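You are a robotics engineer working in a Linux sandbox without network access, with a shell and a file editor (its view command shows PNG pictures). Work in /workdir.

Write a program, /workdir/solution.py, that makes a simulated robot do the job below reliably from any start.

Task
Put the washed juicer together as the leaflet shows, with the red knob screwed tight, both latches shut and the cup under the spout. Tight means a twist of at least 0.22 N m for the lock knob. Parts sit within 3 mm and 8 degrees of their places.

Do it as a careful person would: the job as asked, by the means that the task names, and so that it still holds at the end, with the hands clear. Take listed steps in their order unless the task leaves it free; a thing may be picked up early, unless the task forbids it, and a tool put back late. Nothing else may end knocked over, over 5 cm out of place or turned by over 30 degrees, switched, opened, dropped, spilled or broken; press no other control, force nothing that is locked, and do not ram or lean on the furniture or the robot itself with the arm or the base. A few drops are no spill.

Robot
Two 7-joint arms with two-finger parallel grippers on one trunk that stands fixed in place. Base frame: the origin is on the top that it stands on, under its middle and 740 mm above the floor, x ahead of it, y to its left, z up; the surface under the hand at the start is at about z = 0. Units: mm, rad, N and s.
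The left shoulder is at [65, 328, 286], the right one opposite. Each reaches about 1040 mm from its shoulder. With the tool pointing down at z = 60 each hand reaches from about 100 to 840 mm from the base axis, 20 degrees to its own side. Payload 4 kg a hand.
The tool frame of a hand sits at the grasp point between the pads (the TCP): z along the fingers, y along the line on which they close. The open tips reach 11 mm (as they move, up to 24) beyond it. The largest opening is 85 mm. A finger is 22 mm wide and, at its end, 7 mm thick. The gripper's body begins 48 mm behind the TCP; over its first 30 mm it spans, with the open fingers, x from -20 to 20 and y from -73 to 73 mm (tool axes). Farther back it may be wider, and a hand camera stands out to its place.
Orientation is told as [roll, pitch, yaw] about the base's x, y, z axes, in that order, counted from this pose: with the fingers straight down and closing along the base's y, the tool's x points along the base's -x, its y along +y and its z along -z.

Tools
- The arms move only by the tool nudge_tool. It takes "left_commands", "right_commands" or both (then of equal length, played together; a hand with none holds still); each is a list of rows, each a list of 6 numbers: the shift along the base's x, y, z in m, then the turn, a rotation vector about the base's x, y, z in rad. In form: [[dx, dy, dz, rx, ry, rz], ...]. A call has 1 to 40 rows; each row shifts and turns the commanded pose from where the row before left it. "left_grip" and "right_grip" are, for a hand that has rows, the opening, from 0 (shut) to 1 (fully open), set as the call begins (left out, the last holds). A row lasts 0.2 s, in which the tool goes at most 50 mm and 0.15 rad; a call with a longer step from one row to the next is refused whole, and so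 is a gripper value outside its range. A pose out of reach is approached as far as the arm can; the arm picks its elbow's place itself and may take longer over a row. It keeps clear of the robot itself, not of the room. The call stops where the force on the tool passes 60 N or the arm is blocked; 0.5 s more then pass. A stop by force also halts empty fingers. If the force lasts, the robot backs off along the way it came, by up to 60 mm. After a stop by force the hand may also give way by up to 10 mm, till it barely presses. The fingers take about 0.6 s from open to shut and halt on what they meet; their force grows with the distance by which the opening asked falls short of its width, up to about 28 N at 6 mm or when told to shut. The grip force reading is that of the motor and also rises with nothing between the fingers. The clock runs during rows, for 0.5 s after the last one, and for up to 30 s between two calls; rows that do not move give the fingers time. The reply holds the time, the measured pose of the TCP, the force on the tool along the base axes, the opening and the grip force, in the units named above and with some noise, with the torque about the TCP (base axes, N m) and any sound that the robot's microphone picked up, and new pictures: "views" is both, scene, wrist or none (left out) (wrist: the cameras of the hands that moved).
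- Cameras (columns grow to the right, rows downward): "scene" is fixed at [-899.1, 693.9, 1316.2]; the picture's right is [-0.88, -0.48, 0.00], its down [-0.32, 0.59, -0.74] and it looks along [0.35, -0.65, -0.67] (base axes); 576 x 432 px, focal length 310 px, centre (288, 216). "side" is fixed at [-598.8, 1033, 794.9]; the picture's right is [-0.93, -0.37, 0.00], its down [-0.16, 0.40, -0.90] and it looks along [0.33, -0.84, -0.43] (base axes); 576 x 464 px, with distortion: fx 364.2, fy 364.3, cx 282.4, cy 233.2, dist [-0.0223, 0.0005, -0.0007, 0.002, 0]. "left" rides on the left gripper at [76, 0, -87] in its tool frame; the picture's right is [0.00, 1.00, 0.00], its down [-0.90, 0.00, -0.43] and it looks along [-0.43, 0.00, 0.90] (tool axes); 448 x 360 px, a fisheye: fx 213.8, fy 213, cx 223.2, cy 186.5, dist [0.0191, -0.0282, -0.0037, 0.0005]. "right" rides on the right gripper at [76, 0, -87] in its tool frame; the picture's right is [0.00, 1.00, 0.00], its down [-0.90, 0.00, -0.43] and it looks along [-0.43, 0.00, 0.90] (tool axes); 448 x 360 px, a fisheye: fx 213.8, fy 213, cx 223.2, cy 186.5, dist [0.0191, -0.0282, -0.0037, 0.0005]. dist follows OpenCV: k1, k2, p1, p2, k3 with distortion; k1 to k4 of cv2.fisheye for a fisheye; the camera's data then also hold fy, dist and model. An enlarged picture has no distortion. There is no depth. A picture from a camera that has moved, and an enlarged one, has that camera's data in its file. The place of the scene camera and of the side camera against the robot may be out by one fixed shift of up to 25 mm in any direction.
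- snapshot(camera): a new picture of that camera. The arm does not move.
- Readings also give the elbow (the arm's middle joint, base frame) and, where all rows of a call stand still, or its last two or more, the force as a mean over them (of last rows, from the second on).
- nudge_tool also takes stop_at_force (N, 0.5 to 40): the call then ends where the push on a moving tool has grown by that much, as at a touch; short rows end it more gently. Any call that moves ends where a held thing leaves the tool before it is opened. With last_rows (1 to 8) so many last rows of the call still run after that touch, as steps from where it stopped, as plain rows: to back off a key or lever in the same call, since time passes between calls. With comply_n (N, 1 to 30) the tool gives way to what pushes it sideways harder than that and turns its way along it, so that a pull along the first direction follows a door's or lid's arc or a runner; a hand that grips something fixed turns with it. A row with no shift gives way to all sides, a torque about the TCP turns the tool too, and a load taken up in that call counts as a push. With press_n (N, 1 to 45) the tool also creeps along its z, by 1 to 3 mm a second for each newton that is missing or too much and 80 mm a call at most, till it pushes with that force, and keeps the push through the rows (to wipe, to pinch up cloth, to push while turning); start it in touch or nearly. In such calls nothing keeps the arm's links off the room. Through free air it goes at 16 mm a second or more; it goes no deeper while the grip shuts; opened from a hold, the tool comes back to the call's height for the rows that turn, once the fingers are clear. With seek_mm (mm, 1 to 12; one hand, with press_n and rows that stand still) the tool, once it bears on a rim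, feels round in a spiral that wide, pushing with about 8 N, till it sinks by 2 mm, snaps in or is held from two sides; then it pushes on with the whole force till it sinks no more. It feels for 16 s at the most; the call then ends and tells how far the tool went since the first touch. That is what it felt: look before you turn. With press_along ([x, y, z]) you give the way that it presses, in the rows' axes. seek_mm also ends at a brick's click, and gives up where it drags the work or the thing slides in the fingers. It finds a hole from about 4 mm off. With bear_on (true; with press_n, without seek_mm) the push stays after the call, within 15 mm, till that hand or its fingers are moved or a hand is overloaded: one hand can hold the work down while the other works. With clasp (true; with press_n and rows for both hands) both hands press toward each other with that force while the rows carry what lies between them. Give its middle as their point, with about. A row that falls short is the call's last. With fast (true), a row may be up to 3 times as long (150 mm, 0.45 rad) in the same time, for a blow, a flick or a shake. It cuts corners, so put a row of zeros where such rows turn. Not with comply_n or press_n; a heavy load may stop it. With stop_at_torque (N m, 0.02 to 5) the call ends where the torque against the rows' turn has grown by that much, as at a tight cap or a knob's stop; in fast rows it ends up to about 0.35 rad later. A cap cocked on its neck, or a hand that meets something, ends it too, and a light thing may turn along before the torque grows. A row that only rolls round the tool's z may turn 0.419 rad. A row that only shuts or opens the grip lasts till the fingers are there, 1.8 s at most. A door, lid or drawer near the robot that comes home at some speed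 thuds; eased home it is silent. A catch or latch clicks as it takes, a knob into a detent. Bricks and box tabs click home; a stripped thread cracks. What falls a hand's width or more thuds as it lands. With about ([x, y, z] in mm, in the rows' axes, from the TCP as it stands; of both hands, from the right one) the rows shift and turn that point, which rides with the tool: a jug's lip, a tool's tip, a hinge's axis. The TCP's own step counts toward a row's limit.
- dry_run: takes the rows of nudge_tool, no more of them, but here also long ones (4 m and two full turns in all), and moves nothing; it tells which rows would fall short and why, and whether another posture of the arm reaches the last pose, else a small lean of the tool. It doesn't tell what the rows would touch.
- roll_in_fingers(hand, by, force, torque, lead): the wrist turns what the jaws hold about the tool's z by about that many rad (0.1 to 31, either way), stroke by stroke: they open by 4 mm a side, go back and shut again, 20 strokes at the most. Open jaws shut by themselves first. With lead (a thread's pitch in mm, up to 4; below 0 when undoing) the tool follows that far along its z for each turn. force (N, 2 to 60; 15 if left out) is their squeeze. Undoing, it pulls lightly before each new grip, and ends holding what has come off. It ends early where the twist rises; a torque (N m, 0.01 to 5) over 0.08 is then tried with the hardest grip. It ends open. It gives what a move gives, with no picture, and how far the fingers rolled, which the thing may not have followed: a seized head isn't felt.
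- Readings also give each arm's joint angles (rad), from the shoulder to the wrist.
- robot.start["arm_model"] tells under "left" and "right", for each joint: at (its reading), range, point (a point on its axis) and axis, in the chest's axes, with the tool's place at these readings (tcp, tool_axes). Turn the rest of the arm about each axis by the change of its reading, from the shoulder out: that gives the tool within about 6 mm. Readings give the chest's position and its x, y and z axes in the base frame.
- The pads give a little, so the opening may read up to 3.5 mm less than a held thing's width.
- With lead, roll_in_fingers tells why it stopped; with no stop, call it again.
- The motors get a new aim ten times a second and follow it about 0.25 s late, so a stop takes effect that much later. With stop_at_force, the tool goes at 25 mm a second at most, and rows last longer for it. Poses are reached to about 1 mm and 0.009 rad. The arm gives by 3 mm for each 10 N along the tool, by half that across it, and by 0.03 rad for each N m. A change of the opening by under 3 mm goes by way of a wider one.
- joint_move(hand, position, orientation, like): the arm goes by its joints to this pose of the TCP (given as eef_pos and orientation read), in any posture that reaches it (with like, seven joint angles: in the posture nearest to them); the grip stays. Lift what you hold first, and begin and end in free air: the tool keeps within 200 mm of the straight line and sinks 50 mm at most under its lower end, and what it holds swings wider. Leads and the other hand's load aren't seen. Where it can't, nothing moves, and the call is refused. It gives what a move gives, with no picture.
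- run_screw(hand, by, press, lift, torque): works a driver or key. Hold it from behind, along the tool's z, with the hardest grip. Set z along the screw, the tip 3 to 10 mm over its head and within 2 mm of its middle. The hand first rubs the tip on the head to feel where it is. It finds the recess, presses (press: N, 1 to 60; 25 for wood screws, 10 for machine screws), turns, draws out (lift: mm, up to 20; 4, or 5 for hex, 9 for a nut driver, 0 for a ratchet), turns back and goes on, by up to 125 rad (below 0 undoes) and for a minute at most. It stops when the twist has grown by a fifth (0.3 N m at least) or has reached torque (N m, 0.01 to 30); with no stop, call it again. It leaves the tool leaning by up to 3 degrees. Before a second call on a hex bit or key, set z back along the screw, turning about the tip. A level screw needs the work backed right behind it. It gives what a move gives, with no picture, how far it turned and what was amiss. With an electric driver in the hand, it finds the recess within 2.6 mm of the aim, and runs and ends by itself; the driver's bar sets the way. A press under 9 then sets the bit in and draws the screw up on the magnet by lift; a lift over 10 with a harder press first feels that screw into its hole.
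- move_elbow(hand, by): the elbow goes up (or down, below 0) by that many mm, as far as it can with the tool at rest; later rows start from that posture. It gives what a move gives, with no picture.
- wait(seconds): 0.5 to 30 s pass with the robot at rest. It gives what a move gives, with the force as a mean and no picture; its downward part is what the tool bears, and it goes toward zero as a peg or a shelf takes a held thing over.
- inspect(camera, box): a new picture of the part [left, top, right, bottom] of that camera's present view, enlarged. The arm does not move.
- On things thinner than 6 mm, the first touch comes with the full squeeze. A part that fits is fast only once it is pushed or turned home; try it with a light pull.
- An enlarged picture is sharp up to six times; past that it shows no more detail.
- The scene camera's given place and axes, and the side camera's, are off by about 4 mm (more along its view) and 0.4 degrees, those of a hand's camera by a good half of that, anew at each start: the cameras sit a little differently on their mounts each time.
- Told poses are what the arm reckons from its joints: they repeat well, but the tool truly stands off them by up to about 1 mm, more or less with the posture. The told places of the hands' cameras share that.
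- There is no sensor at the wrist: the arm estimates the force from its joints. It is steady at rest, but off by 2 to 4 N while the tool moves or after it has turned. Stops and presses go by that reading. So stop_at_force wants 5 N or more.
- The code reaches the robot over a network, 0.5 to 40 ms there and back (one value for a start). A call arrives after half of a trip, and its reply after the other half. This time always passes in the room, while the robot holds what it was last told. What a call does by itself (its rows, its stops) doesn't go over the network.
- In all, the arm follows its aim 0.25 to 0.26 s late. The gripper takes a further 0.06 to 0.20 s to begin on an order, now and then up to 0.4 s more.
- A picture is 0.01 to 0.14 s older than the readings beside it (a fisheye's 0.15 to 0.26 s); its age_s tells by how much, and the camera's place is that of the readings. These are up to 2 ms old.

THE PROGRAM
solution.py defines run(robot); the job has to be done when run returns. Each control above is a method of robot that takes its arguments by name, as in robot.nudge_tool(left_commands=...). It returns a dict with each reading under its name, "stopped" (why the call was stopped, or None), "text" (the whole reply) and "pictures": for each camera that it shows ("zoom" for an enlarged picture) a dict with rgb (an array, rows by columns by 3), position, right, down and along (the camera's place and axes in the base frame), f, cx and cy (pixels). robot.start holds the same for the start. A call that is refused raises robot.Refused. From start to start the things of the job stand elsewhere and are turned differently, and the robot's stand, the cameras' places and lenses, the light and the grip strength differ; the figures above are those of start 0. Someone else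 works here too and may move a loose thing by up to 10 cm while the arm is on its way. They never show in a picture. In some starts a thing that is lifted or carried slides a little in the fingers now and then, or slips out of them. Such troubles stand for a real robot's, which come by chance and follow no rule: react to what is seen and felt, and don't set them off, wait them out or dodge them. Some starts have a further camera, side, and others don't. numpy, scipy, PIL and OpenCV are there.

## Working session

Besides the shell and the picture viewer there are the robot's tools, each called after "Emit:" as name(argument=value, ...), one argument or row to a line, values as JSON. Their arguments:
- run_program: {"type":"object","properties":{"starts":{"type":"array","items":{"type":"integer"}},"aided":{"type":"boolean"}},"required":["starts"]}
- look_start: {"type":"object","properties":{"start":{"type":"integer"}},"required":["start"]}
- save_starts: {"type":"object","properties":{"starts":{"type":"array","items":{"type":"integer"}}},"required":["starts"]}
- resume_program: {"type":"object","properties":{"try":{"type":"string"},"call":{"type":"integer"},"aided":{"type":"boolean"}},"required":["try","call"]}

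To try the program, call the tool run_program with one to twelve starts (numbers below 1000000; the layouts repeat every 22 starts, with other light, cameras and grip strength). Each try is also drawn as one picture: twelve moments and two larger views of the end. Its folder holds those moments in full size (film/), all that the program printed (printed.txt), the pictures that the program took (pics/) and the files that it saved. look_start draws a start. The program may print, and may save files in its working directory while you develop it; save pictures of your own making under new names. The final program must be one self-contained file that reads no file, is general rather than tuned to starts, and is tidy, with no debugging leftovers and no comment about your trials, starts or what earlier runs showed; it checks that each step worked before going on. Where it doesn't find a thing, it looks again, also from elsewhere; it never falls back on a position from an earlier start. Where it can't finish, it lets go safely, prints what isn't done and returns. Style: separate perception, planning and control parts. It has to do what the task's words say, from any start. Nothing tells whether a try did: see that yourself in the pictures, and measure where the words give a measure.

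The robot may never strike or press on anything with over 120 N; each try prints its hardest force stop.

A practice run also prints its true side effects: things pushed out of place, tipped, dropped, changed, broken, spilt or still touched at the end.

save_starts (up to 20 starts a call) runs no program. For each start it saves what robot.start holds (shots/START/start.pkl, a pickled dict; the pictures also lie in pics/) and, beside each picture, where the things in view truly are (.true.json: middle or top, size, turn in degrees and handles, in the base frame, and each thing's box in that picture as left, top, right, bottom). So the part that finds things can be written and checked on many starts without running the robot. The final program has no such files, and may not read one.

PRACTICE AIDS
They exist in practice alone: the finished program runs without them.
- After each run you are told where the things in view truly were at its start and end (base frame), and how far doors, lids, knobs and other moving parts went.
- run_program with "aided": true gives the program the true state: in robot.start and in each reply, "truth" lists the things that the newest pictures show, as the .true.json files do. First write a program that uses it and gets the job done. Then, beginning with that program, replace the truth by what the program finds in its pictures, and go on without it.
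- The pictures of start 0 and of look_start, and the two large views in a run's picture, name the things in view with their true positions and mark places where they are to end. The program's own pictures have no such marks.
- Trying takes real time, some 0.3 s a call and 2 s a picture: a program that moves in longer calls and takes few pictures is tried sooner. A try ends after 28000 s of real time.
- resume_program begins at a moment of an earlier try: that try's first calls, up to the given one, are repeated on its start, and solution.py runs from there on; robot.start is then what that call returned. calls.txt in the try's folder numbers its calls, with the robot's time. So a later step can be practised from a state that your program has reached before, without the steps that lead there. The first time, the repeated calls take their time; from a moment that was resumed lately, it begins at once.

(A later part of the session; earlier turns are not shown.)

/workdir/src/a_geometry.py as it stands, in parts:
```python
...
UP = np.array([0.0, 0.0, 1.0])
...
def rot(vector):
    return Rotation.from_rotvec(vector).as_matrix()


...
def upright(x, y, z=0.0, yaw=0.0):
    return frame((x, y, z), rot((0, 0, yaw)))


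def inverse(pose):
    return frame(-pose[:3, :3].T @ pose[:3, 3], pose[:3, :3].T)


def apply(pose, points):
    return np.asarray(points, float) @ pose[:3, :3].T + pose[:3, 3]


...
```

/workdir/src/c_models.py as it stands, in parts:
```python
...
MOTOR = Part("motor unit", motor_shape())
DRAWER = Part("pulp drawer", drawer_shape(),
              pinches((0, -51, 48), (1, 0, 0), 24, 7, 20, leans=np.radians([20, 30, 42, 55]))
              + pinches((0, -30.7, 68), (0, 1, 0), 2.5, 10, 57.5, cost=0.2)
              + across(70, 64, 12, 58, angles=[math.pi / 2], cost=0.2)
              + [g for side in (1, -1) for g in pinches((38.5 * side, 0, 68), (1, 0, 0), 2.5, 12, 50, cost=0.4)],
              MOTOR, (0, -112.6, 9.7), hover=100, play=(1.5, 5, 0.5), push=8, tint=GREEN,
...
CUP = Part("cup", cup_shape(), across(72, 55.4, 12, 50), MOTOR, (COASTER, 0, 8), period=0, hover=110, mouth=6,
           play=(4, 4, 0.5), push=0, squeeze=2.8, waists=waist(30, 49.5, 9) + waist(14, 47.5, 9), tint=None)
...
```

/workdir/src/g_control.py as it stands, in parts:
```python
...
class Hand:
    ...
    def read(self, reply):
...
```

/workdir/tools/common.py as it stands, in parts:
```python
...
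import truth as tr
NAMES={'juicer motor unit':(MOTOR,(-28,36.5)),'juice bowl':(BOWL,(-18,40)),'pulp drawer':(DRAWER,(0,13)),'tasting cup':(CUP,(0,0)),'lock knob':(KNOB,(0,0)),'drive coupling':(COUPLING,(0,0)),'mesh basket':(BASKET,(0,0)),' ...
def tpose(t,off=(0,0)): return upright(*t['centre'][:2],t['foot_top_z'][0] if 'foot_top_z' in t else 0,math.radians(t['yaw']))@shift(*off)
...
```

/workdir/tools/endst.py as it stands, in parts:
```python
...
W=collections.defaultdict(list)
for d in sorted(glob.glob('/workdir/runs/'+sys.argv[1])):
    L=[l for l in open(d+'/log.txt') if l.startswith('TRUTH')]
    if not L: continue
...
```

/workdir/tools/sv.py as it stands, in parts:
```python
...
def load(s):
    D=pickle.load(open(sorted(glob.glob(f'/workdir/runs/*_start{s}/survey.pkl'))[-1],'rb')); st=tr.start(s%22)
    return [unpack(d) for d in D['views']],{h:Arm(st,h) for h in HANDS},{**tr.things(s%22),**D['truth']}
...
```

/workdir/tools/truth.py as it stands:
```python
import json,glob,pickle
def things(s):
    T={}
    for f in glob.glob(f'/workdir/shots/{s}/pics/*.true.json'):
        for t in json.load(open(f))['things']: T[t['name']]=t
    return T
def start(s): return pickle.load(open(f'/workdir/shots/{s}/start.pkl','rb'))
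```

```bash
cd /workdir/tools; cat > cup.py <<'E'
from common import *
import glob,json,re,pickle
np.set_printoptions(precision=1,suppress=True,linewidth=200)
def motor_of(T):
    A=[];B=[]
    for n,(p,o) in NAMES.items():
        if p in (CUP,) or (T[n]['centre'][2]<100 and p not in (MOTOR,DRAWER)): continue
        A.append((p.seat[:2,3] if p is not MOTOR else np.zeros(2))-o); B.append(T[n]['centre'][:2])
    A,B=np.array(A),np.array(B); a,b=A-A.mean(0),B-B.mean(0)
    y=math.atan2((a[:,0]*b[:,1]-a[:,1]*b[:,0]).sum(),(a*b).sum()); return upright(*(B.mean(0)-rot(UP*y)[:2,:2]@A.mean(0)),0,y)
for d in sorted(glob.glob('/workdir/runs/'+sys.argv[1])):
    S=open(d+'/log.txt').read(); L=re.findall('^TRUTH (.*)',S,re.M)
    if not L: continue
    T=json.loads(L[-1])
    if T['food pusher']['centre'][2]<190: continue
    M=motor_of(T); c=apply(inverse(M),T['tasting cup']['centre'])[:2]-(107,0); dr=apply(inverse(M),T['pulp drawer']['centre'])[:2]-(0,-125.6)
    ck=re.findall(r'check cup #(\d+) .*? (s[\d.]+) .*(err\[.*?\]) .* (\[[^\]]*\]) ([\d.]+)',S)[-1]
    T0=pickle.load(open(f'{d}/fits/{int(ck[0]):03d}.pkl','rb'))['truth']
    print(d[-12:],'end',c,round(np.linalg.norm(c),1),'drawer',dr,'| check',*ck[1:],'| cup moved',np.subtract(T['tasting cup']['centre'],T0['tasting cup']['centre'])[:2],'motor',np.subtract(T['juicer motor unit']['centre'],T0['juicer motor unit']['centre'])[:2])
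E
python3 cup.py '02[3567]_*'
```

```text
/023_start66 end [-1.2  0.1] 1.2 drawer [0.8 0.3] | check s0.72 err[ 0.16 -0.08 -0.39] [1.94 1.04 0.35] 1.980 | cup moved [0. 0.] motor [0. 0.]
/023_start68 end [ 1.7 -0.5] 1.8 drawer [ 0.8 -1. ] | check s0.81 err[-0.5  -0.32  1.  ] [ 1.89 -0.35  0.07] 1.606 | cup moved [ 0. -1.] motor [1. 0.]
/023_start70 end [-0.5 -0.7] 0.9 drawer [0.1 0.5] | check s0.88 err[ 0.53 -0.34  0.9 ] [-0.96  0.61  0.37] 1.146 | cup moved [0. 0.] motor [0. 0.]
/023_start72 end [1.6 1.5] 2.2 drawer [-0.2  0.2] | check s0.55 err[-2.16  1.27 -0.53] [ 0.1  -2.18 -1.34] 1.566 | cup moved [0. 0.] motor [0. 0.]
/023_start73 end [-0.3 -1.1] 1.1 drawer [0.4 0.4] | check s0.83 err[ 0.59 -0.19 -0.03] [ 1.81 -0.01  0.25] 1.583 | cup moved [0. 0.] motor [0. 0.]
/023_start75 end [-1.4  0.4] 1.5 drawer [-0.2  0.5] | check s0.68 err[-0.21 -0.28 -1.65] [ 0.22 -2.83 -1.14] 2.069 | cup moved [0. 0.] motor [0. 0.]
/023_start77 end [ 1.2 -1.3] 1.8 drawer [0.5 0.2] | check s0.81 err[0.13 0.7  1.09] [-1.14 -0.45  0.21] 1.025 | cup moved [0. 0.] motor [0. 1.]
/023_start78 end [-0.4  0.5] 0.7 drawer [-0.6 -0.3] | check s0.85 err[ 1.56 -0.92  2.75] [-0.74 -1.37  1.17] 1.900 | cup moved [0. 0.] motor [0. 0.]
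/023_start82 end [-1.8 -0.4] 1.8 drawer [ 0.6 -0.3] | check s0.84 err[-0.9   0.45  0.54] [ 1.08 -2.52  0.39] 2.212 | cup moved [1. 1.] motor [1. 0.]
/023_start85 end [ 0.5 -0.6] 0.8 drawer [ 0.3 -0.2] | check s0.74 err[-0.38  1.72 -0.45] [-0.14 -0.48 -0.26] 0.650 | cup moved [1. 0.] motor [0. 0.]
025_start101 end [0.6 0.9] 1.1 drawer [ 0.3 -1.3] | check s0.78 err[ 0.49 -1.1   1.77] [-0.5  -1.55  0.42] 1.571 | cup moved [0. 0.] motor [0. 0.]
025_start102 end [-0.8 -0. ] 0.8 drawer [-0.4  0.8] | check s0.66 err[-1.29  0.26 -0.55] [ 1.38  2.52 -0.61] 1.844 | cup moved [0. 0.] motor [0. 0.]
025_start106 end [ 1.7 -1.4] 2.2 drawer [-0.3 -0.9] | check s0.57 err[-0.44  0.65  0.29] [ 2.62  1.56 -1.4 ] 1.978 | cup moved [0. 0.] motor [0. 0.]
025_start108 end [-1.3  0.2] 1.3 drawer [0.5 0.3] | check s0.61 err[-1.97  1.27 -2.07] [-0.02 -2.37 -1.85] 1.997 | cup moved [0. 0.] motor [0. 0.]
025_start109 end [-1.   0.1] 1.0 drawer [0.5 0.7] | check s0.83 err[-1.41 -0.58  1.74] [1.22 2.69 0.1 ] 2.292 | cup moved [0. 0.] motor [0. 0.]
/025_start89 end [3.1 1.9] 3.7 drawer [-0.3  0.6] | check s0.56 err[ 0.48 -1.4   0.5 ] [ 2.09 -2.42 -0.18] 1.820 | cup moved [0. 0.] motor [-1. -1.]
/025_start91 end [-1.7  0.9] 1.9 drawer [-1.   0.2] | check s0.88 err[ 0.7  -0.53  0.2 ] [ 2.   -1.8   0.22] 2.168 | cup moved [0. 0.] motor [0. 0.]
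/025_start93 end [ 0.9 -0. ] 0.9 drawer [0.7 0.8] | check s0.77 err[ 0.26 -1.09 -0.2 ] [-0.56 -1.59 -0.13] 1.367 | cup moved [0. 0.] motor [0. 0.]
/025_start96 end [0.1 0.4] 0.4 drawer [0.3 0.4] | check s0.75 err[-0.03  0.34  0.02] [ 0.59 -0.59 -0.14] 0.902 | cup moved [0. 0.] motor [0. 0.]
/025_start98 end [ 0.5 -1.2] 1.3 drawer [0.5 0.5] | check s0.79 err[-0.45 -0.16  0.  ] [-1.47 -0.03 -0.1 ] 1.184 | cup moved [0. 0.] motor [0. 0.]
026_start103 end [-0.6 -1. ] 1.2 drawer [ 0.5 -0.8] | check s0.79 err[-1.31 -0.81  0.27] [ 0.64 -0.28  0.31] 0.852 | cup moved [1. 0.] motor [1. 1.]
026_start105 end [-0.6  0. ] 0.6 drawer [0. 0.] | check s0.83 err[-0.29  0.25  0.88] [ 0.54 -1.49  0.43] 1.549 | cup moved [0. 0.] motor [0. 0.]
026_start110 end [-1.6  1. ] 1.9 drawer [-0.2  0. ] | check s0.81 err[ 0.03  0.36 -1.01] [ 1.    1.05 -0.08] 1.450 | cup moved [0. 0.] motor [0. 0.]
026_start111 end [2.2 1.6] 2.7 drawer [-0.4  0.6] | check s0.58 err[ 1.78 -2.24 -0.25] [ 0.84 -1.68 -0.35] 0.818 | cup moved [0. 0.] motor [-1. -1.]
026_start113 end [-0.8  1. ] 1.3 drawer [-0.1  1.3] | check s0.86 err[0.08 0.03 1.46] [ 1.45 -1.79  0.4 ] 2.009 | cup moved [0. 0.] motor [0. 0.]
026_start114 end [1.5 0.6] 1.6 drawer [-0.1  0. ] | check s0.84 err[ 0.14 -1.21  0.72] [-1.6  -1.55 -0.15] 1.600 | cup moved [0. 0.] motor [0. 0.]
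026_start115 end [ 0.6 -0.8] 1.0 drawer [0.1 0.6] | check s0.81 err[-0.28 -0.99  0.1 ] [-1.4  -0.65  0.06] 1.335 | cup moved [0. 0.] motor [0. 0.]
026_start116 end [ 1.2 -0.7] 1.4 drawer [0.1 0.3] | check s0.76 err[-0.98 -0.23  0.25] [-0.02 -1.33 -0.05] 1.414 | cup moved [0. 1.] motor [0. 0.]
026_start117 end [-1.6  0.9] 1.8 drawer [0.1 0.5] | check s0.47 err[0.12 1.8  0.28] [ 2.93 -1.86 -0.08] 1.820 | cup moved [0. 0.] motor [0. 0.]
026_start118 end [1.5 0.8] 1.7 drawer [0.7 0.6] | check s0.75 err[-0.1   0.27 -0.24] [ 2.   -0.97 -0.3 ] 2.313 | cup moved [0. 0.] motor [0. 0.]
026_start119 end [-0.8  0.7] 1.1 drawer [0.7 0.4] | check s0.76 err[0.17 0.83 0.14] [ 1.16 -2.03  0.31] 1.880 | cup moved [0. 0.] motor [0. 0.]
027_start122 end [-0.3  1.2] 1.2 drawer [-0.6  0.4] | check s0.55 err[ 0.5   1.13 -1.08] [ 2.08 -0.1  -1.27] 1.723 | cup moved [0. 0.] motor [0. 0.]
027_start123 end [1.9 1. ] 2.1 drawer [-0.6  0.6] | check s0.84 err[-1.87  0.62 -0.19] [-1.14 -0.94 -0.01] 1.326 | cup moved [0. 0.] motor [0. 0.]
027_start126 end [ 0.9 -0.6] 1.1 drawer [-0.1 -0.3] | check s0.77 err[-0.26  0.15  0.39] [-0.66  1.14 -0.04] 1.116 | cup moved [0. 0.] motor [1. 0.]
027_start127 end [3.9 0.4] 3.9 drawer [-0.2  0.7] | check s0.38 err[-0.91  2.61 -0.29] [-1.19 -1.9  -0.19] 1.791 | cup moved [0. 0.] motor [0. 0.]
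```

```bash
cd /workdir; ls; ls src tools; wc -l src/*.py
```

```text
pics
runs
shots
solution.py
src
start0
tools
view
src:
__pycache__
a_geometry.py
b_shapes.py
c_models.py
d_vision.py
e_search.py
f_planning.py
g_control.py
h_arms.py
i_looking.py
j_job.py

tools:
__pycache__
b1.py
b2.py
b3.py
build.py
c1.py
common.py
ctx.sh
cup.py
d1.py
d10.py
d11.py
d2.py
d3.py
d4.py
d5.py
d6.py
d7.py
d8.py
d9.py
dev.py
dims.py
ed.py
endst.py
explore2.py
fits.py
fl.py
hooks.py
j1.py
j2.py
layouts.py
mosaic.py
p1.py
p2.py
p3.py
p4.py
protos.py
q.py
r1.py
r2.py
r3.py
rect.py
s1.py
s2.py
s3.py
s4.py
s5.py
s6.py
sc.py
scanv.py
show.py
sv.py
t1.py
t10.py
t11.py
t12.py
t2.py
t3.py
t4.py
t5.py
t6.py
t7.py
t8.py
t9.py
tile.py
top.py
truth.py
tt.py
x1.py
x2.py
x3.py
x4.py
x5.py
x6.py
x7.py
   114 src/a_geometry.py
   157 src/b_shapes.py
   284 src/c_models.py
   224 src/d_vision.py
   259 src/e_search.py
   688 src/f_planning.py
   139 src/g_control.py
   107 src/h_arms.py
   261 src/i_looking.py
   317 src/j_job.py
  2550 total
```

```bash
cd /workdir; cat src/j_job.py
```

```text
from i_looking import *

# ======================================================================================
# Control, part 4: the job
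# ======================================================================================

TRIES_PER_STEP = 12
TRIES_AT_SEAT = 4
DRAWER_OFFSETS = (0, 2.5, -2.5, 0)
SCREWING_CALLS = 7
THREAD_PITCH = 1.25
TIGHTENING_TORQUE, LEAST_TORQUE = 0.32, 0.26


class Job:
    def __init__(self, robot):
        self.arms = Arms(robot)
        self.scene, self.lookout = self.arms.scene, Lookout(self.arms)
        self.failed = collections.defaultdict(list)

    def ready(self, name):
        """The hand, with the table to itself and its camera's seat known."""
        hand = self.arms.use(name)
        if not hand.calibrated:
            self.lookout.calibrate(hand)
        return hand

    # ---- taking and leaving

    def take(self, part, pick):
        """Picks the part up; tells whether it stood as the plan had it."""
        scene, lookout = self.scene, self.lookout
        hand, grasp = self.ready(pick.hand), pick.grasp
        tool = scene.pose(part) @ grasp.tool
        self.arms.travel(hand, shift(*pick.lift) @ tool, pick.opening, [tool])
        lookout.look_round(hand, part)
        above, around = hand.tool, scene.cloud(tool[:3, 3], 300, part.name)
        for span in (14, 6):
            tool = lookout.sight(hand, part, span) @ grasp.tool
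            way_in = np.array([shift(*share * pick.lift) @ tool for share in (0.4, 0.2, 0.1, 0)])
            if gap(hand.tool, tool)[1] > 0.35 or scene.clearance(way_in, pick.opening, around).min() < 0.5:
                hand.go(above, within=2.0)
                return False
            hand.go(way_in[0], within=1.2)
        self.seize(hand, part, grasp, tool)
        hand.follow([shift(*pick.lift) @ tool], 18)
        self.check_load(hand)
        return True

    def check_load(self, hand):
        if not self.lookout.sight_load(hand):
            raise Mishap(f"the {hand.load.part.name} cannot be made out in the fingers")

    def seize(self, hand, part, grasp, tool):
        """Brings the open fingers round the part and shuts them."""
        hand.go(tool, 5, 0.8, stop_at_force=10)
        hand.clasp(grasp.width, part.squeeze)
        note("shut", hand.width, grasp.width, hand.grip_force)
        if not max(grasp.width - 5, 1.0) < hand.width < grasp.width + 3.5 or hand.grip_force < LEAST_HOLD:
            raise Mishap(f"the fingers missed the {part.name}")
        self.scene.take(part)
        hand.load = Load(part, inverse(grasp.tool), grasp)

    def let_go(self, hand, opening, far=False):
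        if hand.load is not None:
            self.scene.put(hand.load.part, hand.tool @ hand.load.pose)
            hand.load = None
        hand.grip(opening)
        way = way_out(hand.tool, far)
        hand.follow(way[1:-2], 10)
        hand.follow(way[-1:], 25)

    def carry(self, hand, place):
        """Takes the load to where its way into the place begins."""
        tools = [hand.holding_at(shift(*offset) @ place.target) for offset in (*place.lead, (0, 0, 0))]
        self.arms.travel(hand, tools[0], onward=tools[1:])

    def set_down(self, hand, place):
        part, _, grasp = hand.load
        self.carry(hand, place)
        doubt = 2 if self.lookout.sight_load(hand) else 25
        hand.follow([hand.holding_at(shift(z=8 + doubt) @ place.target)], 20)
        hand.follow([hand.holding_at(shift(z=1 - doubt) @ place.target)], 2, stop_at_force=7)
        self.let_go(hand, place.opening, not grasp.fits)
        self.scene.put(part, slid(place.target, self.scene.pose(part)))
        self.lookout.sight(hand, part, 8)

    def hand_over(self, giver, meeting):
        """Passes the load to the other hand in the air. Whatever happens, one hand ends parked and empty."""
        arms, scene, part = self.arms, self.scene, giver.load.part
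        arms.travel(giver, giver.holding_at(meeting.pose))
        self.check_load(giver)
        tool = giver.tool @ giver.load.pose @ meeting.grasp.tool
        leaving, opening = arms.hold_still(giver), meeting.opening
        try:
            arms.travel(leaving, tool @ shift(z=-HAND_OVER_RUN), opening, [tool])
            leaving.go(tool @ shift(z=-35), 12, 1.0, stop_at_force=10)
            self.seize(leaving, part, meeting.grasp, tool)
            leaving, opening = giver, meeting.release
        finally:
            leaving.load = None
            leaving.grip(opening)
            leaving.follow([leaving.tool @ shift(z=-HAND_OVER_RUN)], 15)
            arms.leave_alone(leaving)
        self.check_load(arms.busy)

    # ---- fitting

    def aim(self, hand, place):
        """Lines the load up above its seat; gives the seat."""
        part = hand.load.part
        for _ in range(3):
            self.check_load(hand)
            self.lookout.sight_seat(hand, part)
            seat = self.scene.nearest_seat(part, hand.tool @ hand.load.pose)
            above = hand.holding_at(shift(*place.lead[0]) @ seat)
            distance, angle = gap(hand.tool, above)
            note("aim", distance, angle)
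            if distance < 4 and angle < 0.05:
                break
            hand.go(above, within=1.0)
        return seat

    def lead_in(self, hand, lead, seat):
        """Brings the load to just before its seat; tells whether it met nothing on the way."""
        part, tool = hand.load.part, hand.holding_at(seat)
        try:
            if len(lead) > 1:
                hand.go(shift(*lead[0]) @ tool, within=1.0)
            hand.go(shift(*lead[1] if len(lead) > 1 else UP * (part.thread + part.mouth + 4)) @ tool, 5, stop_at_force=12)
        except Stopped:
            note("stopped on the lead", hand.tool[:3, 3] - tool[:3, 3], hand.force)
            return False
        return True

    def push_in(self, hand, lead, seat, feeling):
        """Presses the load into its seat, or onto the start of its thread; tells whether it went all the way."""
        part = hand.load.part
        tool = hand.holding_at(shift(z=part.thread) @ seat)
        if len(lead) > 1:
            inward = -unit(lead[1] * (1, 1, 0))
            hand.follow([shift(*(inward * 2 + UP * lead[1, 2])) @ tool], 3, stop_at_force=10)
        else:
            inward = -UP
            hand.follow([shift(z=-2 if part.push else -0.7) @ tool], 2, stop_at_force=9)
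        note("in", part, Finding(hand.tool @ hand.load.pose, 0, 0), hand.tool[:3, 3] - tool[:3, 3], hand.force, hand.stopped, hand.heard)

        def short():
            return (tool[:3, 3] - hand.tool[:3, 3]) @ inward

        if feeling and short() > 2.5:
            hand.press(inward, 9, seek_mm=4)
            note("sought", hand.tool[:3, 3] - tool[:3, 3], hand.force, hand.stopped, hand.heard)
        for _ in range(4 if part.push else 0):
            before = short()
            hand.press(inward, part.push)
            note("pressed", part, Finding(hand.tool @ hand.load.pose, 0, 0), hand.tool[:3, 3] - tool[:3, 3], hand.force, hand.stopped, hand.heard)
            if before - short() < 0.5 or short() < -3:
                break
        return short() < 4

    def fit_in(self, hand, place):
        """Puts the load into its seat, and takes it out for another try where it is not home."""
        part, _, grasp = hand.load
        self.carry(hand, place)
        for attempt in range(TRIES_AT_SEAT):
            seat = self.aim(hand, place) @ shift(DRAWER_OFFSETS[attempt] if part is DRAWER else 0)
            if self.lead_in(hand, place.lead, seat) and self.push_in(hand, place.lead, seat, attempt > 0):
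                wrist = hand.posture[6]
                if part.thread:
                    self.screw(hand, seat)
                self.let_go(hand, place.opening)
                if self.lookout.is_home(hand, part):
                    self.scene.assembly.append(part.name)
                    return self.arms.unwind(hand, wrist)
                hand.go(shift(z=45) @ self.scene.pose(part) @ grasp.tool, within=1.0)
                self.seize(hand, part, grasp, self.scene.pose(part) @ grasp.tool)
                if part.thread:
                    self.unscrew(hand)
            self.pull_out(hand, place.lead, seat)
        raise Mishap(f"the {part.name} does not go in")

    def pull_out(self, hand, lead, seat):
        """Takes the load back along as much of the lead as it has come."""
        tool = frame(hand.holding_at(seat)[:3, 3], hand.tool[:3, :3])
        behind = [offset for offset in lead[:0:-1] if tool[2, 3] + offset[2] > hand.tool[2, 3] - 5] + [lead[0]]
        if not hand.follow([shift(*offset) @ tool for offset in behind], 8):
            raise Mishap(f"the {hand.load.part.name} is stuck")

    def screw(self, hand, seat):
        part, hand.load = hand.load.part, None
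        self.scene.put(part, seat)
        for call in range(SCREWING_CALLS):
            turned = hand.roll(31, TIGHTENING_TORQUE if call < SCREWING_CALLS - 2 else LEAST_TORQUE, THREAD_PITCH)
            note("rolled", turned, hand.stopped, hand.tool[:3, 3])
            if "twist" in hand.stopped and turned < 0.5:
                return
        raise Mishap(f"the {part.name} does not get tight")

    def unscrew(self, hand):
        for _ in range(SCREWING_CALLS):
            hand.roll(-31, 2 * TIGHTENING_TORQUE, -THREAD_PITCH)
            note("unrolled", hand.stopped, hand.tool[:3, 3], hand.width)
            if hand.width < hand.load.grasp.width + 2:
                return
        raise Mishap(f"the {hand.load.part.name} does not come off")

    # ---- the steps

    def get_ready(self):
        for name in HANDS:
            self.arms.park(self.arms.use(name))
        self.lookout.survey()
        return True

    def assemble(self, part):
        """Takes one more move towards fitting the part; tells whether it is home."""
        move = plan_step(self.scene, part, self.failed[part])
        if move is None:
            self.scene.clutter = self.scene.clutter[:0]
            self.lookout.doubt(part)
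            raise Mishap(f"there is no way to handle the {part.name}")
        pick, place, home, meeting = move
        note("plan", part.name, pick.hand, pick.opening, pick.lift, pick.grasp.tool[:3, 3], pick.grasp.tool[:3, 2], pick.grasp.width, place.lead, place.opening, home)
        try:
            if self.take(part, pick):
                if meeting is not None:
                    self.hand_over(self.arms.busy, meeting)
                (self.fit_in if home else self.set_down)(self.arms.busy, place)
        except Mishap:
            self.failed[part].append(pick.grasp)
            raise
        return part.name in self.scene.assembly

    def shut_latch(self, side):
        """Pushes one latch home with the shut fingers; tells whether it took."""
        scene = self.scene
        plan = plan_latch(scene, side)
        if plan is None:
            raise Mishap("there is no way to reach the latch")
        hand, before = self.ready(plan[0]), scene.pose(MOTOR)
        self.arms.travel(hand, shift(z=60) @ before @ plan[1][0], 0, before @ plan[1][[0, -1]])
        self.lookout.sight_assembly(hand, apply(scene.pose(MOTOR), (0, 0, 180)), 70)
        tools = scene.pose(MOTOR) @ plan[1]
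        hand.go(tools[0], 5, 1.0, stop_at_force=10)
        hand.follow(tools[1:], 3, stop_at_force=25)
        clicked = "click" in hand.heard
        note("latch", side, (inverse(tools[-1]) @ hand.tool)[:3, 3], hand.force, hand.stopped, hand.heard)
        hand.follow([shift(*12 * side * scene.pose(MOTOR)[:3, 0]) @ hand.tool], 6)
        hand.follow([shift(z=60) @ hand.tool], 25)
        shut = self.lookout.is_shut(hand, side) or clicked
        if shut:
            scene.put_latch(side, 0.0)
        return shut

    def steps(self):
        """The leaflet's steps, each as its name and a call that tells whether it is done."""
        steps = [(f"fit the {part.name}", functools.partial(self.assemble, part)) for part in PARTS]
        latches = [(f"shut the latch {where}", functools.partial(self.shut_latch, side))
                   for side, where in ((1, "by the spout"), (-1, "opposite the spout"))]
        after_cover = PARTS.index(COVER) + 1
        return [("find the parts", self.get_ready)] + steps[:after_cover] + latches + steps[after_cover:]

    # ---- the whole

    def free_hand(self):
        """Stands what the busy hand holds on the table, or opens it and backs off."""
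        hand = self.arms.busy
        if hand.load is not None:
            part, held, grasp = hand.load
            place = plan_set_down(self.scene, hand.name, hand.tool[:3, 3], part, grasp._replace(tool=inverse(held)))
            if place is not None:
                return self.set_down(hand, place)
            hand.follow([shift(z=-hand.tool[2, 3]) @ hand.tool], 5, stop_at_force=7)
        self.let_go(hand, hand.width + 10)

    def achieve(self, step):
        """Tries a step till it is done, and takes stock after each mishap."""
        trouble = None
        for _ in range(TRIES_PER_STEP):
            try:
                if trouble is not None:
                    self.free_hand()
                    self.lookout.survey(trouble)
                    trouble = None
                if step():
                    return
            except Mishap as mishap:
                note("MISHAP", mishap)
                print(f"Trying again: {mishap}.")
                trouble = self.arms.busy.tool[:3, 3]
        raise Lost("too many tries failed")

    def work(self):
        steps = self.steps()
        try:
            while steps:
                self.achieve(steps[0][1])
                del steps[0]
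        except Lost as reason:
            note("GIVING UP", reason)
            print(f"Giving up, {reason}. Not done: {'; '.join(name for name, _ in steps)}.")
        self.withdraw()

    def withdraw(self):
        """Leaves the hands empty and clear of the work."""
        hand = self.arms.busy
        try:
            if hand.load is not None:
                self.free_hand()
            self.arms.park(hand)
        except Mishap as mishap:
            print(f"The {hand.name} hand could not withdraw: {mishap}.")


def run(robot):
    Job(robot).work()
```

```bash
cd /workdir; cat src/i_looking.py
```

```text
from h_arms import *

# ======================================================================================
# Control, part 3: looking, which keeps the scene up to date
# ======================================================================================

LARGE_FIRST = ((BOWL,), (DISH, BASKET, COVER, DRAWER, COLLAR, CUP), (PUSHER, KNOB, COUPLING, TIP))
FACING_THE_ROBOT = np.radians(np.arange(-114, -65, 1.5))


class Lookout:
    def __init__(self, arms):
        self.arms, self.scene = arms, arms.scene
        self.mistaken = collections.defaultdict(list)
        self.upset, self.seen_close = set(), set()

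    def past_arms(self, hand, view):
        """The view, with both arms and the hand's load counted as hiding what lies behind them."""
        balls = [self.arms.balls(each)[:11 if each is hand else None] for each in self.arms.hands.values()]
        view.blockers = np.concatenate([view.blockers, ball_triangles(np.concatenate(balls))])
        if hand.load is not None:
            view.blockers = np.concatenate([view.blockers, hand.load.part.shape.solid(hand.tool @ hand.load.pose)])
        return view

    def look(self, hand, points, margin):
        return self.past_arms(hand, hand.look(points, margin))

    def scan(self, stations):
        """Views of the table from each of the stations that a hand can reach."""
        views = []
        for tool in stations:
            cost, name = min((self.scene.reach(name, tool)[0][0] + 2 * (name != self.scene.busy), name) for name in HANDS)
            if np.isfinite(cost) and self.scene.room([tool], FULL_OPENING)[0] > 20:
                hand = self.arms.use(name)
                self.arms.travel(hand, tool, FULL_OPENING)
                hand.nudge([STILL])
                views += [self.past_arms(hand, hand.picture((aside, -0.44), 0.56)) for aside in (0.5, -0.48)]
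        return views

    def overview(self, views, without=()):
        eyes = np.array([view.eye[:2] for view in views])
        known = np.concatenate([shape.solid(pose) for shape, pose in self.scene.all_but(without)])
        return Overview(views, (-130, eyes[:, 1].min() - 330), (790, eyes[:, 1].max() + 330), known)

    def survey(self, near=None):
        """Finds the motor unit and all loose parts; after a mishap, it first looks only around `near`."""
        scene, views = self.scene, []
        for stations in survey_rounds(near):
            fresh = self.scan(stations)
            views += fresh
            if fresh:
                self.seek_juicer(views)
                self.revisit(fresh, scene.loose())
                self.seek_parts(views, LIKELY - 0.03 if len(views) > 4 else SURE - 0.08)
            missing = [part.name for part in [MOTOR] + scene.loose() if scene.pose(part) is None]
            if not missing:
                if scene.table is None:
                    scene.mark_out_table()
                    scene.clutter = self.overview(views).clutter(scene.footprints())
                return
        raise Lost("not found: " + ", ".join(missing))

    def seek_juicer(self, views):
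        """Searches for the motor unit, with what is built on it, unless the views leave it where it was."""
        scene, whole, pose = self.scene, MOTOR, self.scene.pose(MOTOR)
        if pose is not None:
            whole = Part(MOTOR.name, scene.assembly_shape())
            found = recognise(views, whole, upright(*pose[:2, 3], 0, yaw_of(pose)), scene.solids(pose[:3, 3], scene.assembly))
            note("revisit", MOTOR, found)
            if found.score > DOUBTFUL or found.points < 2 * whole.radius:
                return
        found = search(self.overview(views, scene.assembly), whole, whole.rests[0], scene.all_but(scene.assembly), lambda _: 1.0)
        note("found", MOTOR, found)
        if found.pose is not None and pose is not None:
            scene.move(MOTOR, found.pose)
        elif found.pose is not None:
            scene.put(MOTOR, found.pose)
            for side in (1, -1):
                scene.put_latch(side, LATCH_OPEN)

    def seek_parts(self, views, least):
        """Searches the views for the parts that have no known place; a finding has to score over `least`."""
        scene = self.scene
        for group in LARGE_FIRST if scene.pose(MOTOR) is not None else ():
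            missing = [part for part in group if part in scene.loose() and scene.pose(part) is None]
            overview = self.overview(views) if missing else None
            for part in missing:
                self.seek_part(overview, part, least)
            if BOWL in missing and scene.table is None:
                self.seek_leaflets(self.overview(views))

    def seek_part(self, overview, part, least):
        """Searches for one part; once the work has begun, it may also have fallen over."""
        scene, findings = self.scene, []
        for rest in part.rests[:1 if scene.table is None else None]:
            if all(found.score < CERTAIN for found in findings):
                findings.append(search(overview, part, rest, scene.things.values(), functools.partial(self.plausible, part)))
                note("found", part, findings[-1], tilt_of(rest.pose))
        best = max(findings, key=lambda found: found.score + 0.04 * (found.pose is not None and is_upright(found.pose)))
        if best.pose is not None and best.score > least:
            scene.put(part, best.pose)
            scene.sweep(part)
        if scene.table is not None:
            self.upset.add(part)

    def plausible(self, part, pose):
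        """A part is less likely far from the motor unit, on old clutter, and where a close look did not bear it out."""
        middle = apply(pose, part.middle)
        remote = np.clip((np.linalg.norm(middle - self.scene.pose(MOTOR)[:3, 3]) - 620) / 200, 0, 1)
        cluttered = (np.linalg.norm(self.scene.clutter[:, :2] - middle[:2], axis=1) < 0.7 * part.radius).sum() > 9
        mistakes = sum(gap(pose, other)[0] < 20 for other in self.mistaken[part])
        return (1 - 0.2 * remote) * 0.8 ** (cluttered and part in self.seen_close) * 0.85 ** mistakes

    def doubt(self, part):
        """Gives up the belief in a part's place."""
        self.mistaken[part].append(self.scene.pose(part))
        self.scene.take(part)

    def seek_leaflets(self, overview):
        """Finds the leaflets that stand behind the work, to keep clear of them."""
        scene = self.scene
        for _ in range(3):
            found = search(overview, LEAFLET, LEAFLET.rests[0], scene.things.values(),
                           lambda pose: float(pose[0, 3] > scene.pose(MOTOR)[0, 3] + 140), FACING_THE_ROBOT)
            note("leaflet", found)
            if found.score < 0.64:
                return
            scene.things[f"leaflet {len(scene.things)}"] = (LEAFLET.shape, found.pose)

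    def revisit(self, views, parts):
        """Measures again those of the parts that the views show, and forgets the places of those that are gone."""
        scene = self.scene
        for part in parts:
            pose = scene.pose(part)
            if pose is not None:
                found = recognise(views, part, pose, scene.solids(pose[:3, 3], [part.name]))
                note("revisit", part, found)
                if found.score > LIKELY:
                    scene.put(part, found.pose)
                elif found.score < FAINT and found.points > 1.5 * part.radius:
                    scene.take(part)

    def calibrate(self, hand):
        """Finds how the camera truly sits on the hand, from views of one thing with the wrist turned."""
        scene = self.scene
        for part in [MOTOR] + sorted(scene.loose(), key=lambda part: -part.radius * bool(part.tint)):
            pose = scene.pose(part)
            whole = Part(part.name, scene.assembly_shape()) if part is MOTOR else part
            spot = apply(pose, (0, part.middle[1] / 2, 0))
            tools = np.array([frame((*spot[:2], max(whole.height + 90, 200)), rot(UP * a) @ TOOL_DOWN) for a in ALL_ROUND])
            cost, angles = scene.reach(hand.name, tools)
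            cost[scene.clearance(tools, FULL_OPENING, scene.cloud(spot, 250, spacing=8.0)) < 15] = np.inf
            if np.isfinite(cost).sum() < 12:
                continue
            views, sign = [], math.copysign(1, hand.posture[6])
            for roll in (2.1 * sign, 0, -2.1 * sign):
                self.arms.travel(hand, tools[np.argmin(np.abs(angles[:, 6] - roll) + 1e3 * np.isinf(cost))], FULL_OPENING)
                hand.nudge([STILL])
                views += [self.look(hand, apply(pose, whole.box), 12), self.look(hand, apply(pose, UP * whole.height * 0.8), 75)]
            others = scene.solids(spot, scene.assembly if part is MOTOR else [part.name])
            start = slid(pose, locate_resting(views[2], whole, pose, 15, others).pose)
            fitted = fit(views, whole.shape, start, (5, 5, 0.3, 0.002, 0.002, 0.05 * bool(part.period)), others,
                         (20, 14, 9, 5, 3, 2, 1.5), mount_loose=(3, 3, 3, 0.006, 0.006, 0.006))
            score = agreement(views, whole.shape, fitted, others)[0]
            note("calibrated", hand.name, part, Finding(fitted, score, 0), hand.mount[:3, 3], rotvec(hand.mount[:3, :3]) * 57.3)
            if score > LIKELY:
                scene.move(part, slid(pose, fitted))
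                hand.calibrated = True
                return
            hand.mount[:] = np.eye(4)

    def look_round(self, hand, part):
        """Measures the neighbours of a part that the hand is about to take."""
        scene = self.scene
        near = [other for other in scene.loose()
                if other is not part and gap(scene.pose(other), scene.pose(part))[0] < 170 + other.radius]
        if near:
            self.revisit([self.past_arms(hand, hand.picture((0, -0.15), 0.95))], near)
        for other in near:
            if scene.pose(other) is None:
                raise Mishap(f"the {other.name} is not where it was")

    def sight(self, hand, part, span):
        """Measures a loose part from close by; gives its pose as this camera sees it."""
        scene = self.scene
        pose = scene.pose(part)
        view, others = self.look(hand, apply(pose, part.box), span), scene.solids(pose[:3, 3], [part.name])
        starts = part.look_alikes(pose, part in self.upset)
        findings = [locate_resting(view, part, start, span, others) for start in starts]
        note("twins", [round(evidence(f)) for f in findings]) if len(findings) > 1 else None
        best = np.argmax([evidence(found) for found in findings])
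        pose, found = starts[best], tinted(view, part, findings[best])
        note("sight", part, found)
        if found.score < DOUBTFUL:
            self.doubt(part)
            raise Mishap(f"the {part.name} is not where it was")
        self.seen_close.add(part)
        scene.put(part, slid(pose, keyed(view, part, found.pose, others)))
        return shift(z=found.pose[2, 3] - pose[2, 3]) @ scene.pose(part)

    def sight_assembly(self, hand, points, margin):
        """Measures the juicer as built so far, in a wide view and a close one of the points; gives these views."""
        scene = self.scene
        motor = scene.pose(MOTOR)
        motor = upright(*motor[:2, 3], 0, yaw_of(motor))
        views = [self.look(hand, apply(motor, (10, -40, 100)), 150), self.look(hand, points, margin)]
        shape, others = scene.assembly_shape(), scene.solids(motor[:3, 3], scene.assembly)
        for span, swing in ((8, 0.04), (110, 0.5)):
            found = locate(views, shape, motor, span, swing, (4, 4, 0.35, 0.002, 0.002, 0.03), others)
            note("assembly", MOTOR, found)
            if found.score > DOUBTFUL:
                scene.move(MOTOR, found.pose)
                return views
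        raise Mishap("the juicer is not where it was")

    def sight_seat(self, hand, part):
        """Measures the juicer, and then the mate of the part more closely."""
        scene, mate = self.scene, part.mate
        seat = scene.seats(part)[0]
        views = self.sight_assembly(hand, seat[:3, 3] + UP * min(part.height, part.mouth), min(part.radius + 25, 90))
        others = scene.solids(seat[:3, 3], [mate.name])
        pose = fit(views, mate.shape, scene.pose(mate), (0.8, 0.8, 0.3, 0.002, 0.002, 0.03), others, (3, 2, 1.5))
        note("mate", mate, Finding(pose, *agreement(views, mate.shape, pose, others)))
        scene.move(mate, pose)

    def sight_load(self, hand):
        """Measures how the part sits in the fingers; tells whether it could be made out."""
        part, held, grasp = hand.load
        pose = hand.tool @ held
        found = locate_held(hand.look(apply(pose, part.box), 6), part, pose, hand.tool)
        note("load", part, found, "slid", (inverse(hand.tool) @ found.pose @ grasp.tool)[:3, 3], rotvec((inverse(hand.tool) @ found.pose @ grasp.tool)[:3, :3]) * 57.3, hand.width)
        if found.score > FAINT:
            hand.load = Load(part, inverse(hand.tool) @ found.pose, grasp)
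        return found.score > FAINT

    def is_home(self, hand, part):
        """Measures a part that was let go at its seat, and tells whether it sits there."""
        scene = self.scene
        views = self.sight_assembly(hand, apply(scene.pose(part), part.box), 10)
        seat = scene.nearest_seat(part, scene.pose(part))
        found = locate_seated(views, part, seat, scene.solids(seat[:3, 3], [part.name]))
        distance, angle = gap(seat @ shift(*part.middle), found.pose @ shift(*part.middle))
        note("check", part, found, (inverse(seat) @ found.pose)[:3, 3], distance, angle)
        if found.score < FAINT:
            scene.take(part)
            raise Mishap(f"the {part.name} is not at its seat")
        home = distance < 2.7 and angle < 0.1
        scene.put(part, seat if home else found.pose)
        return home

    def is_shut(self, hand, side):
        """Whether the picture bears out that latch better shut than ajar."""
        scene = self.scene
        motor = scene.pose(MOTOR)
        view, others = self.look(hand, apply(motor, (100 * side, -68, 135)), 60), scene.solids(motor[:3, 3], [f"latch {side}"])
        angles = np.linspace(0, LATCH_OPEN, 16)
        poses = [fit([view], LATCH, motor @ latch_pose(side, a), (0.6, 0.6, 0.4, 0, 0.01, 0), others, (4, 2)) for a in angles]
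        scores = [agreement([view], LATCH, pose, others)[0] for pose in poses]
        note("latch scores", np.round(scores, 2))
        scene.put_latch(side, angles[np.argmax(scores)])
        return np.argmax(scores) <= 1
```

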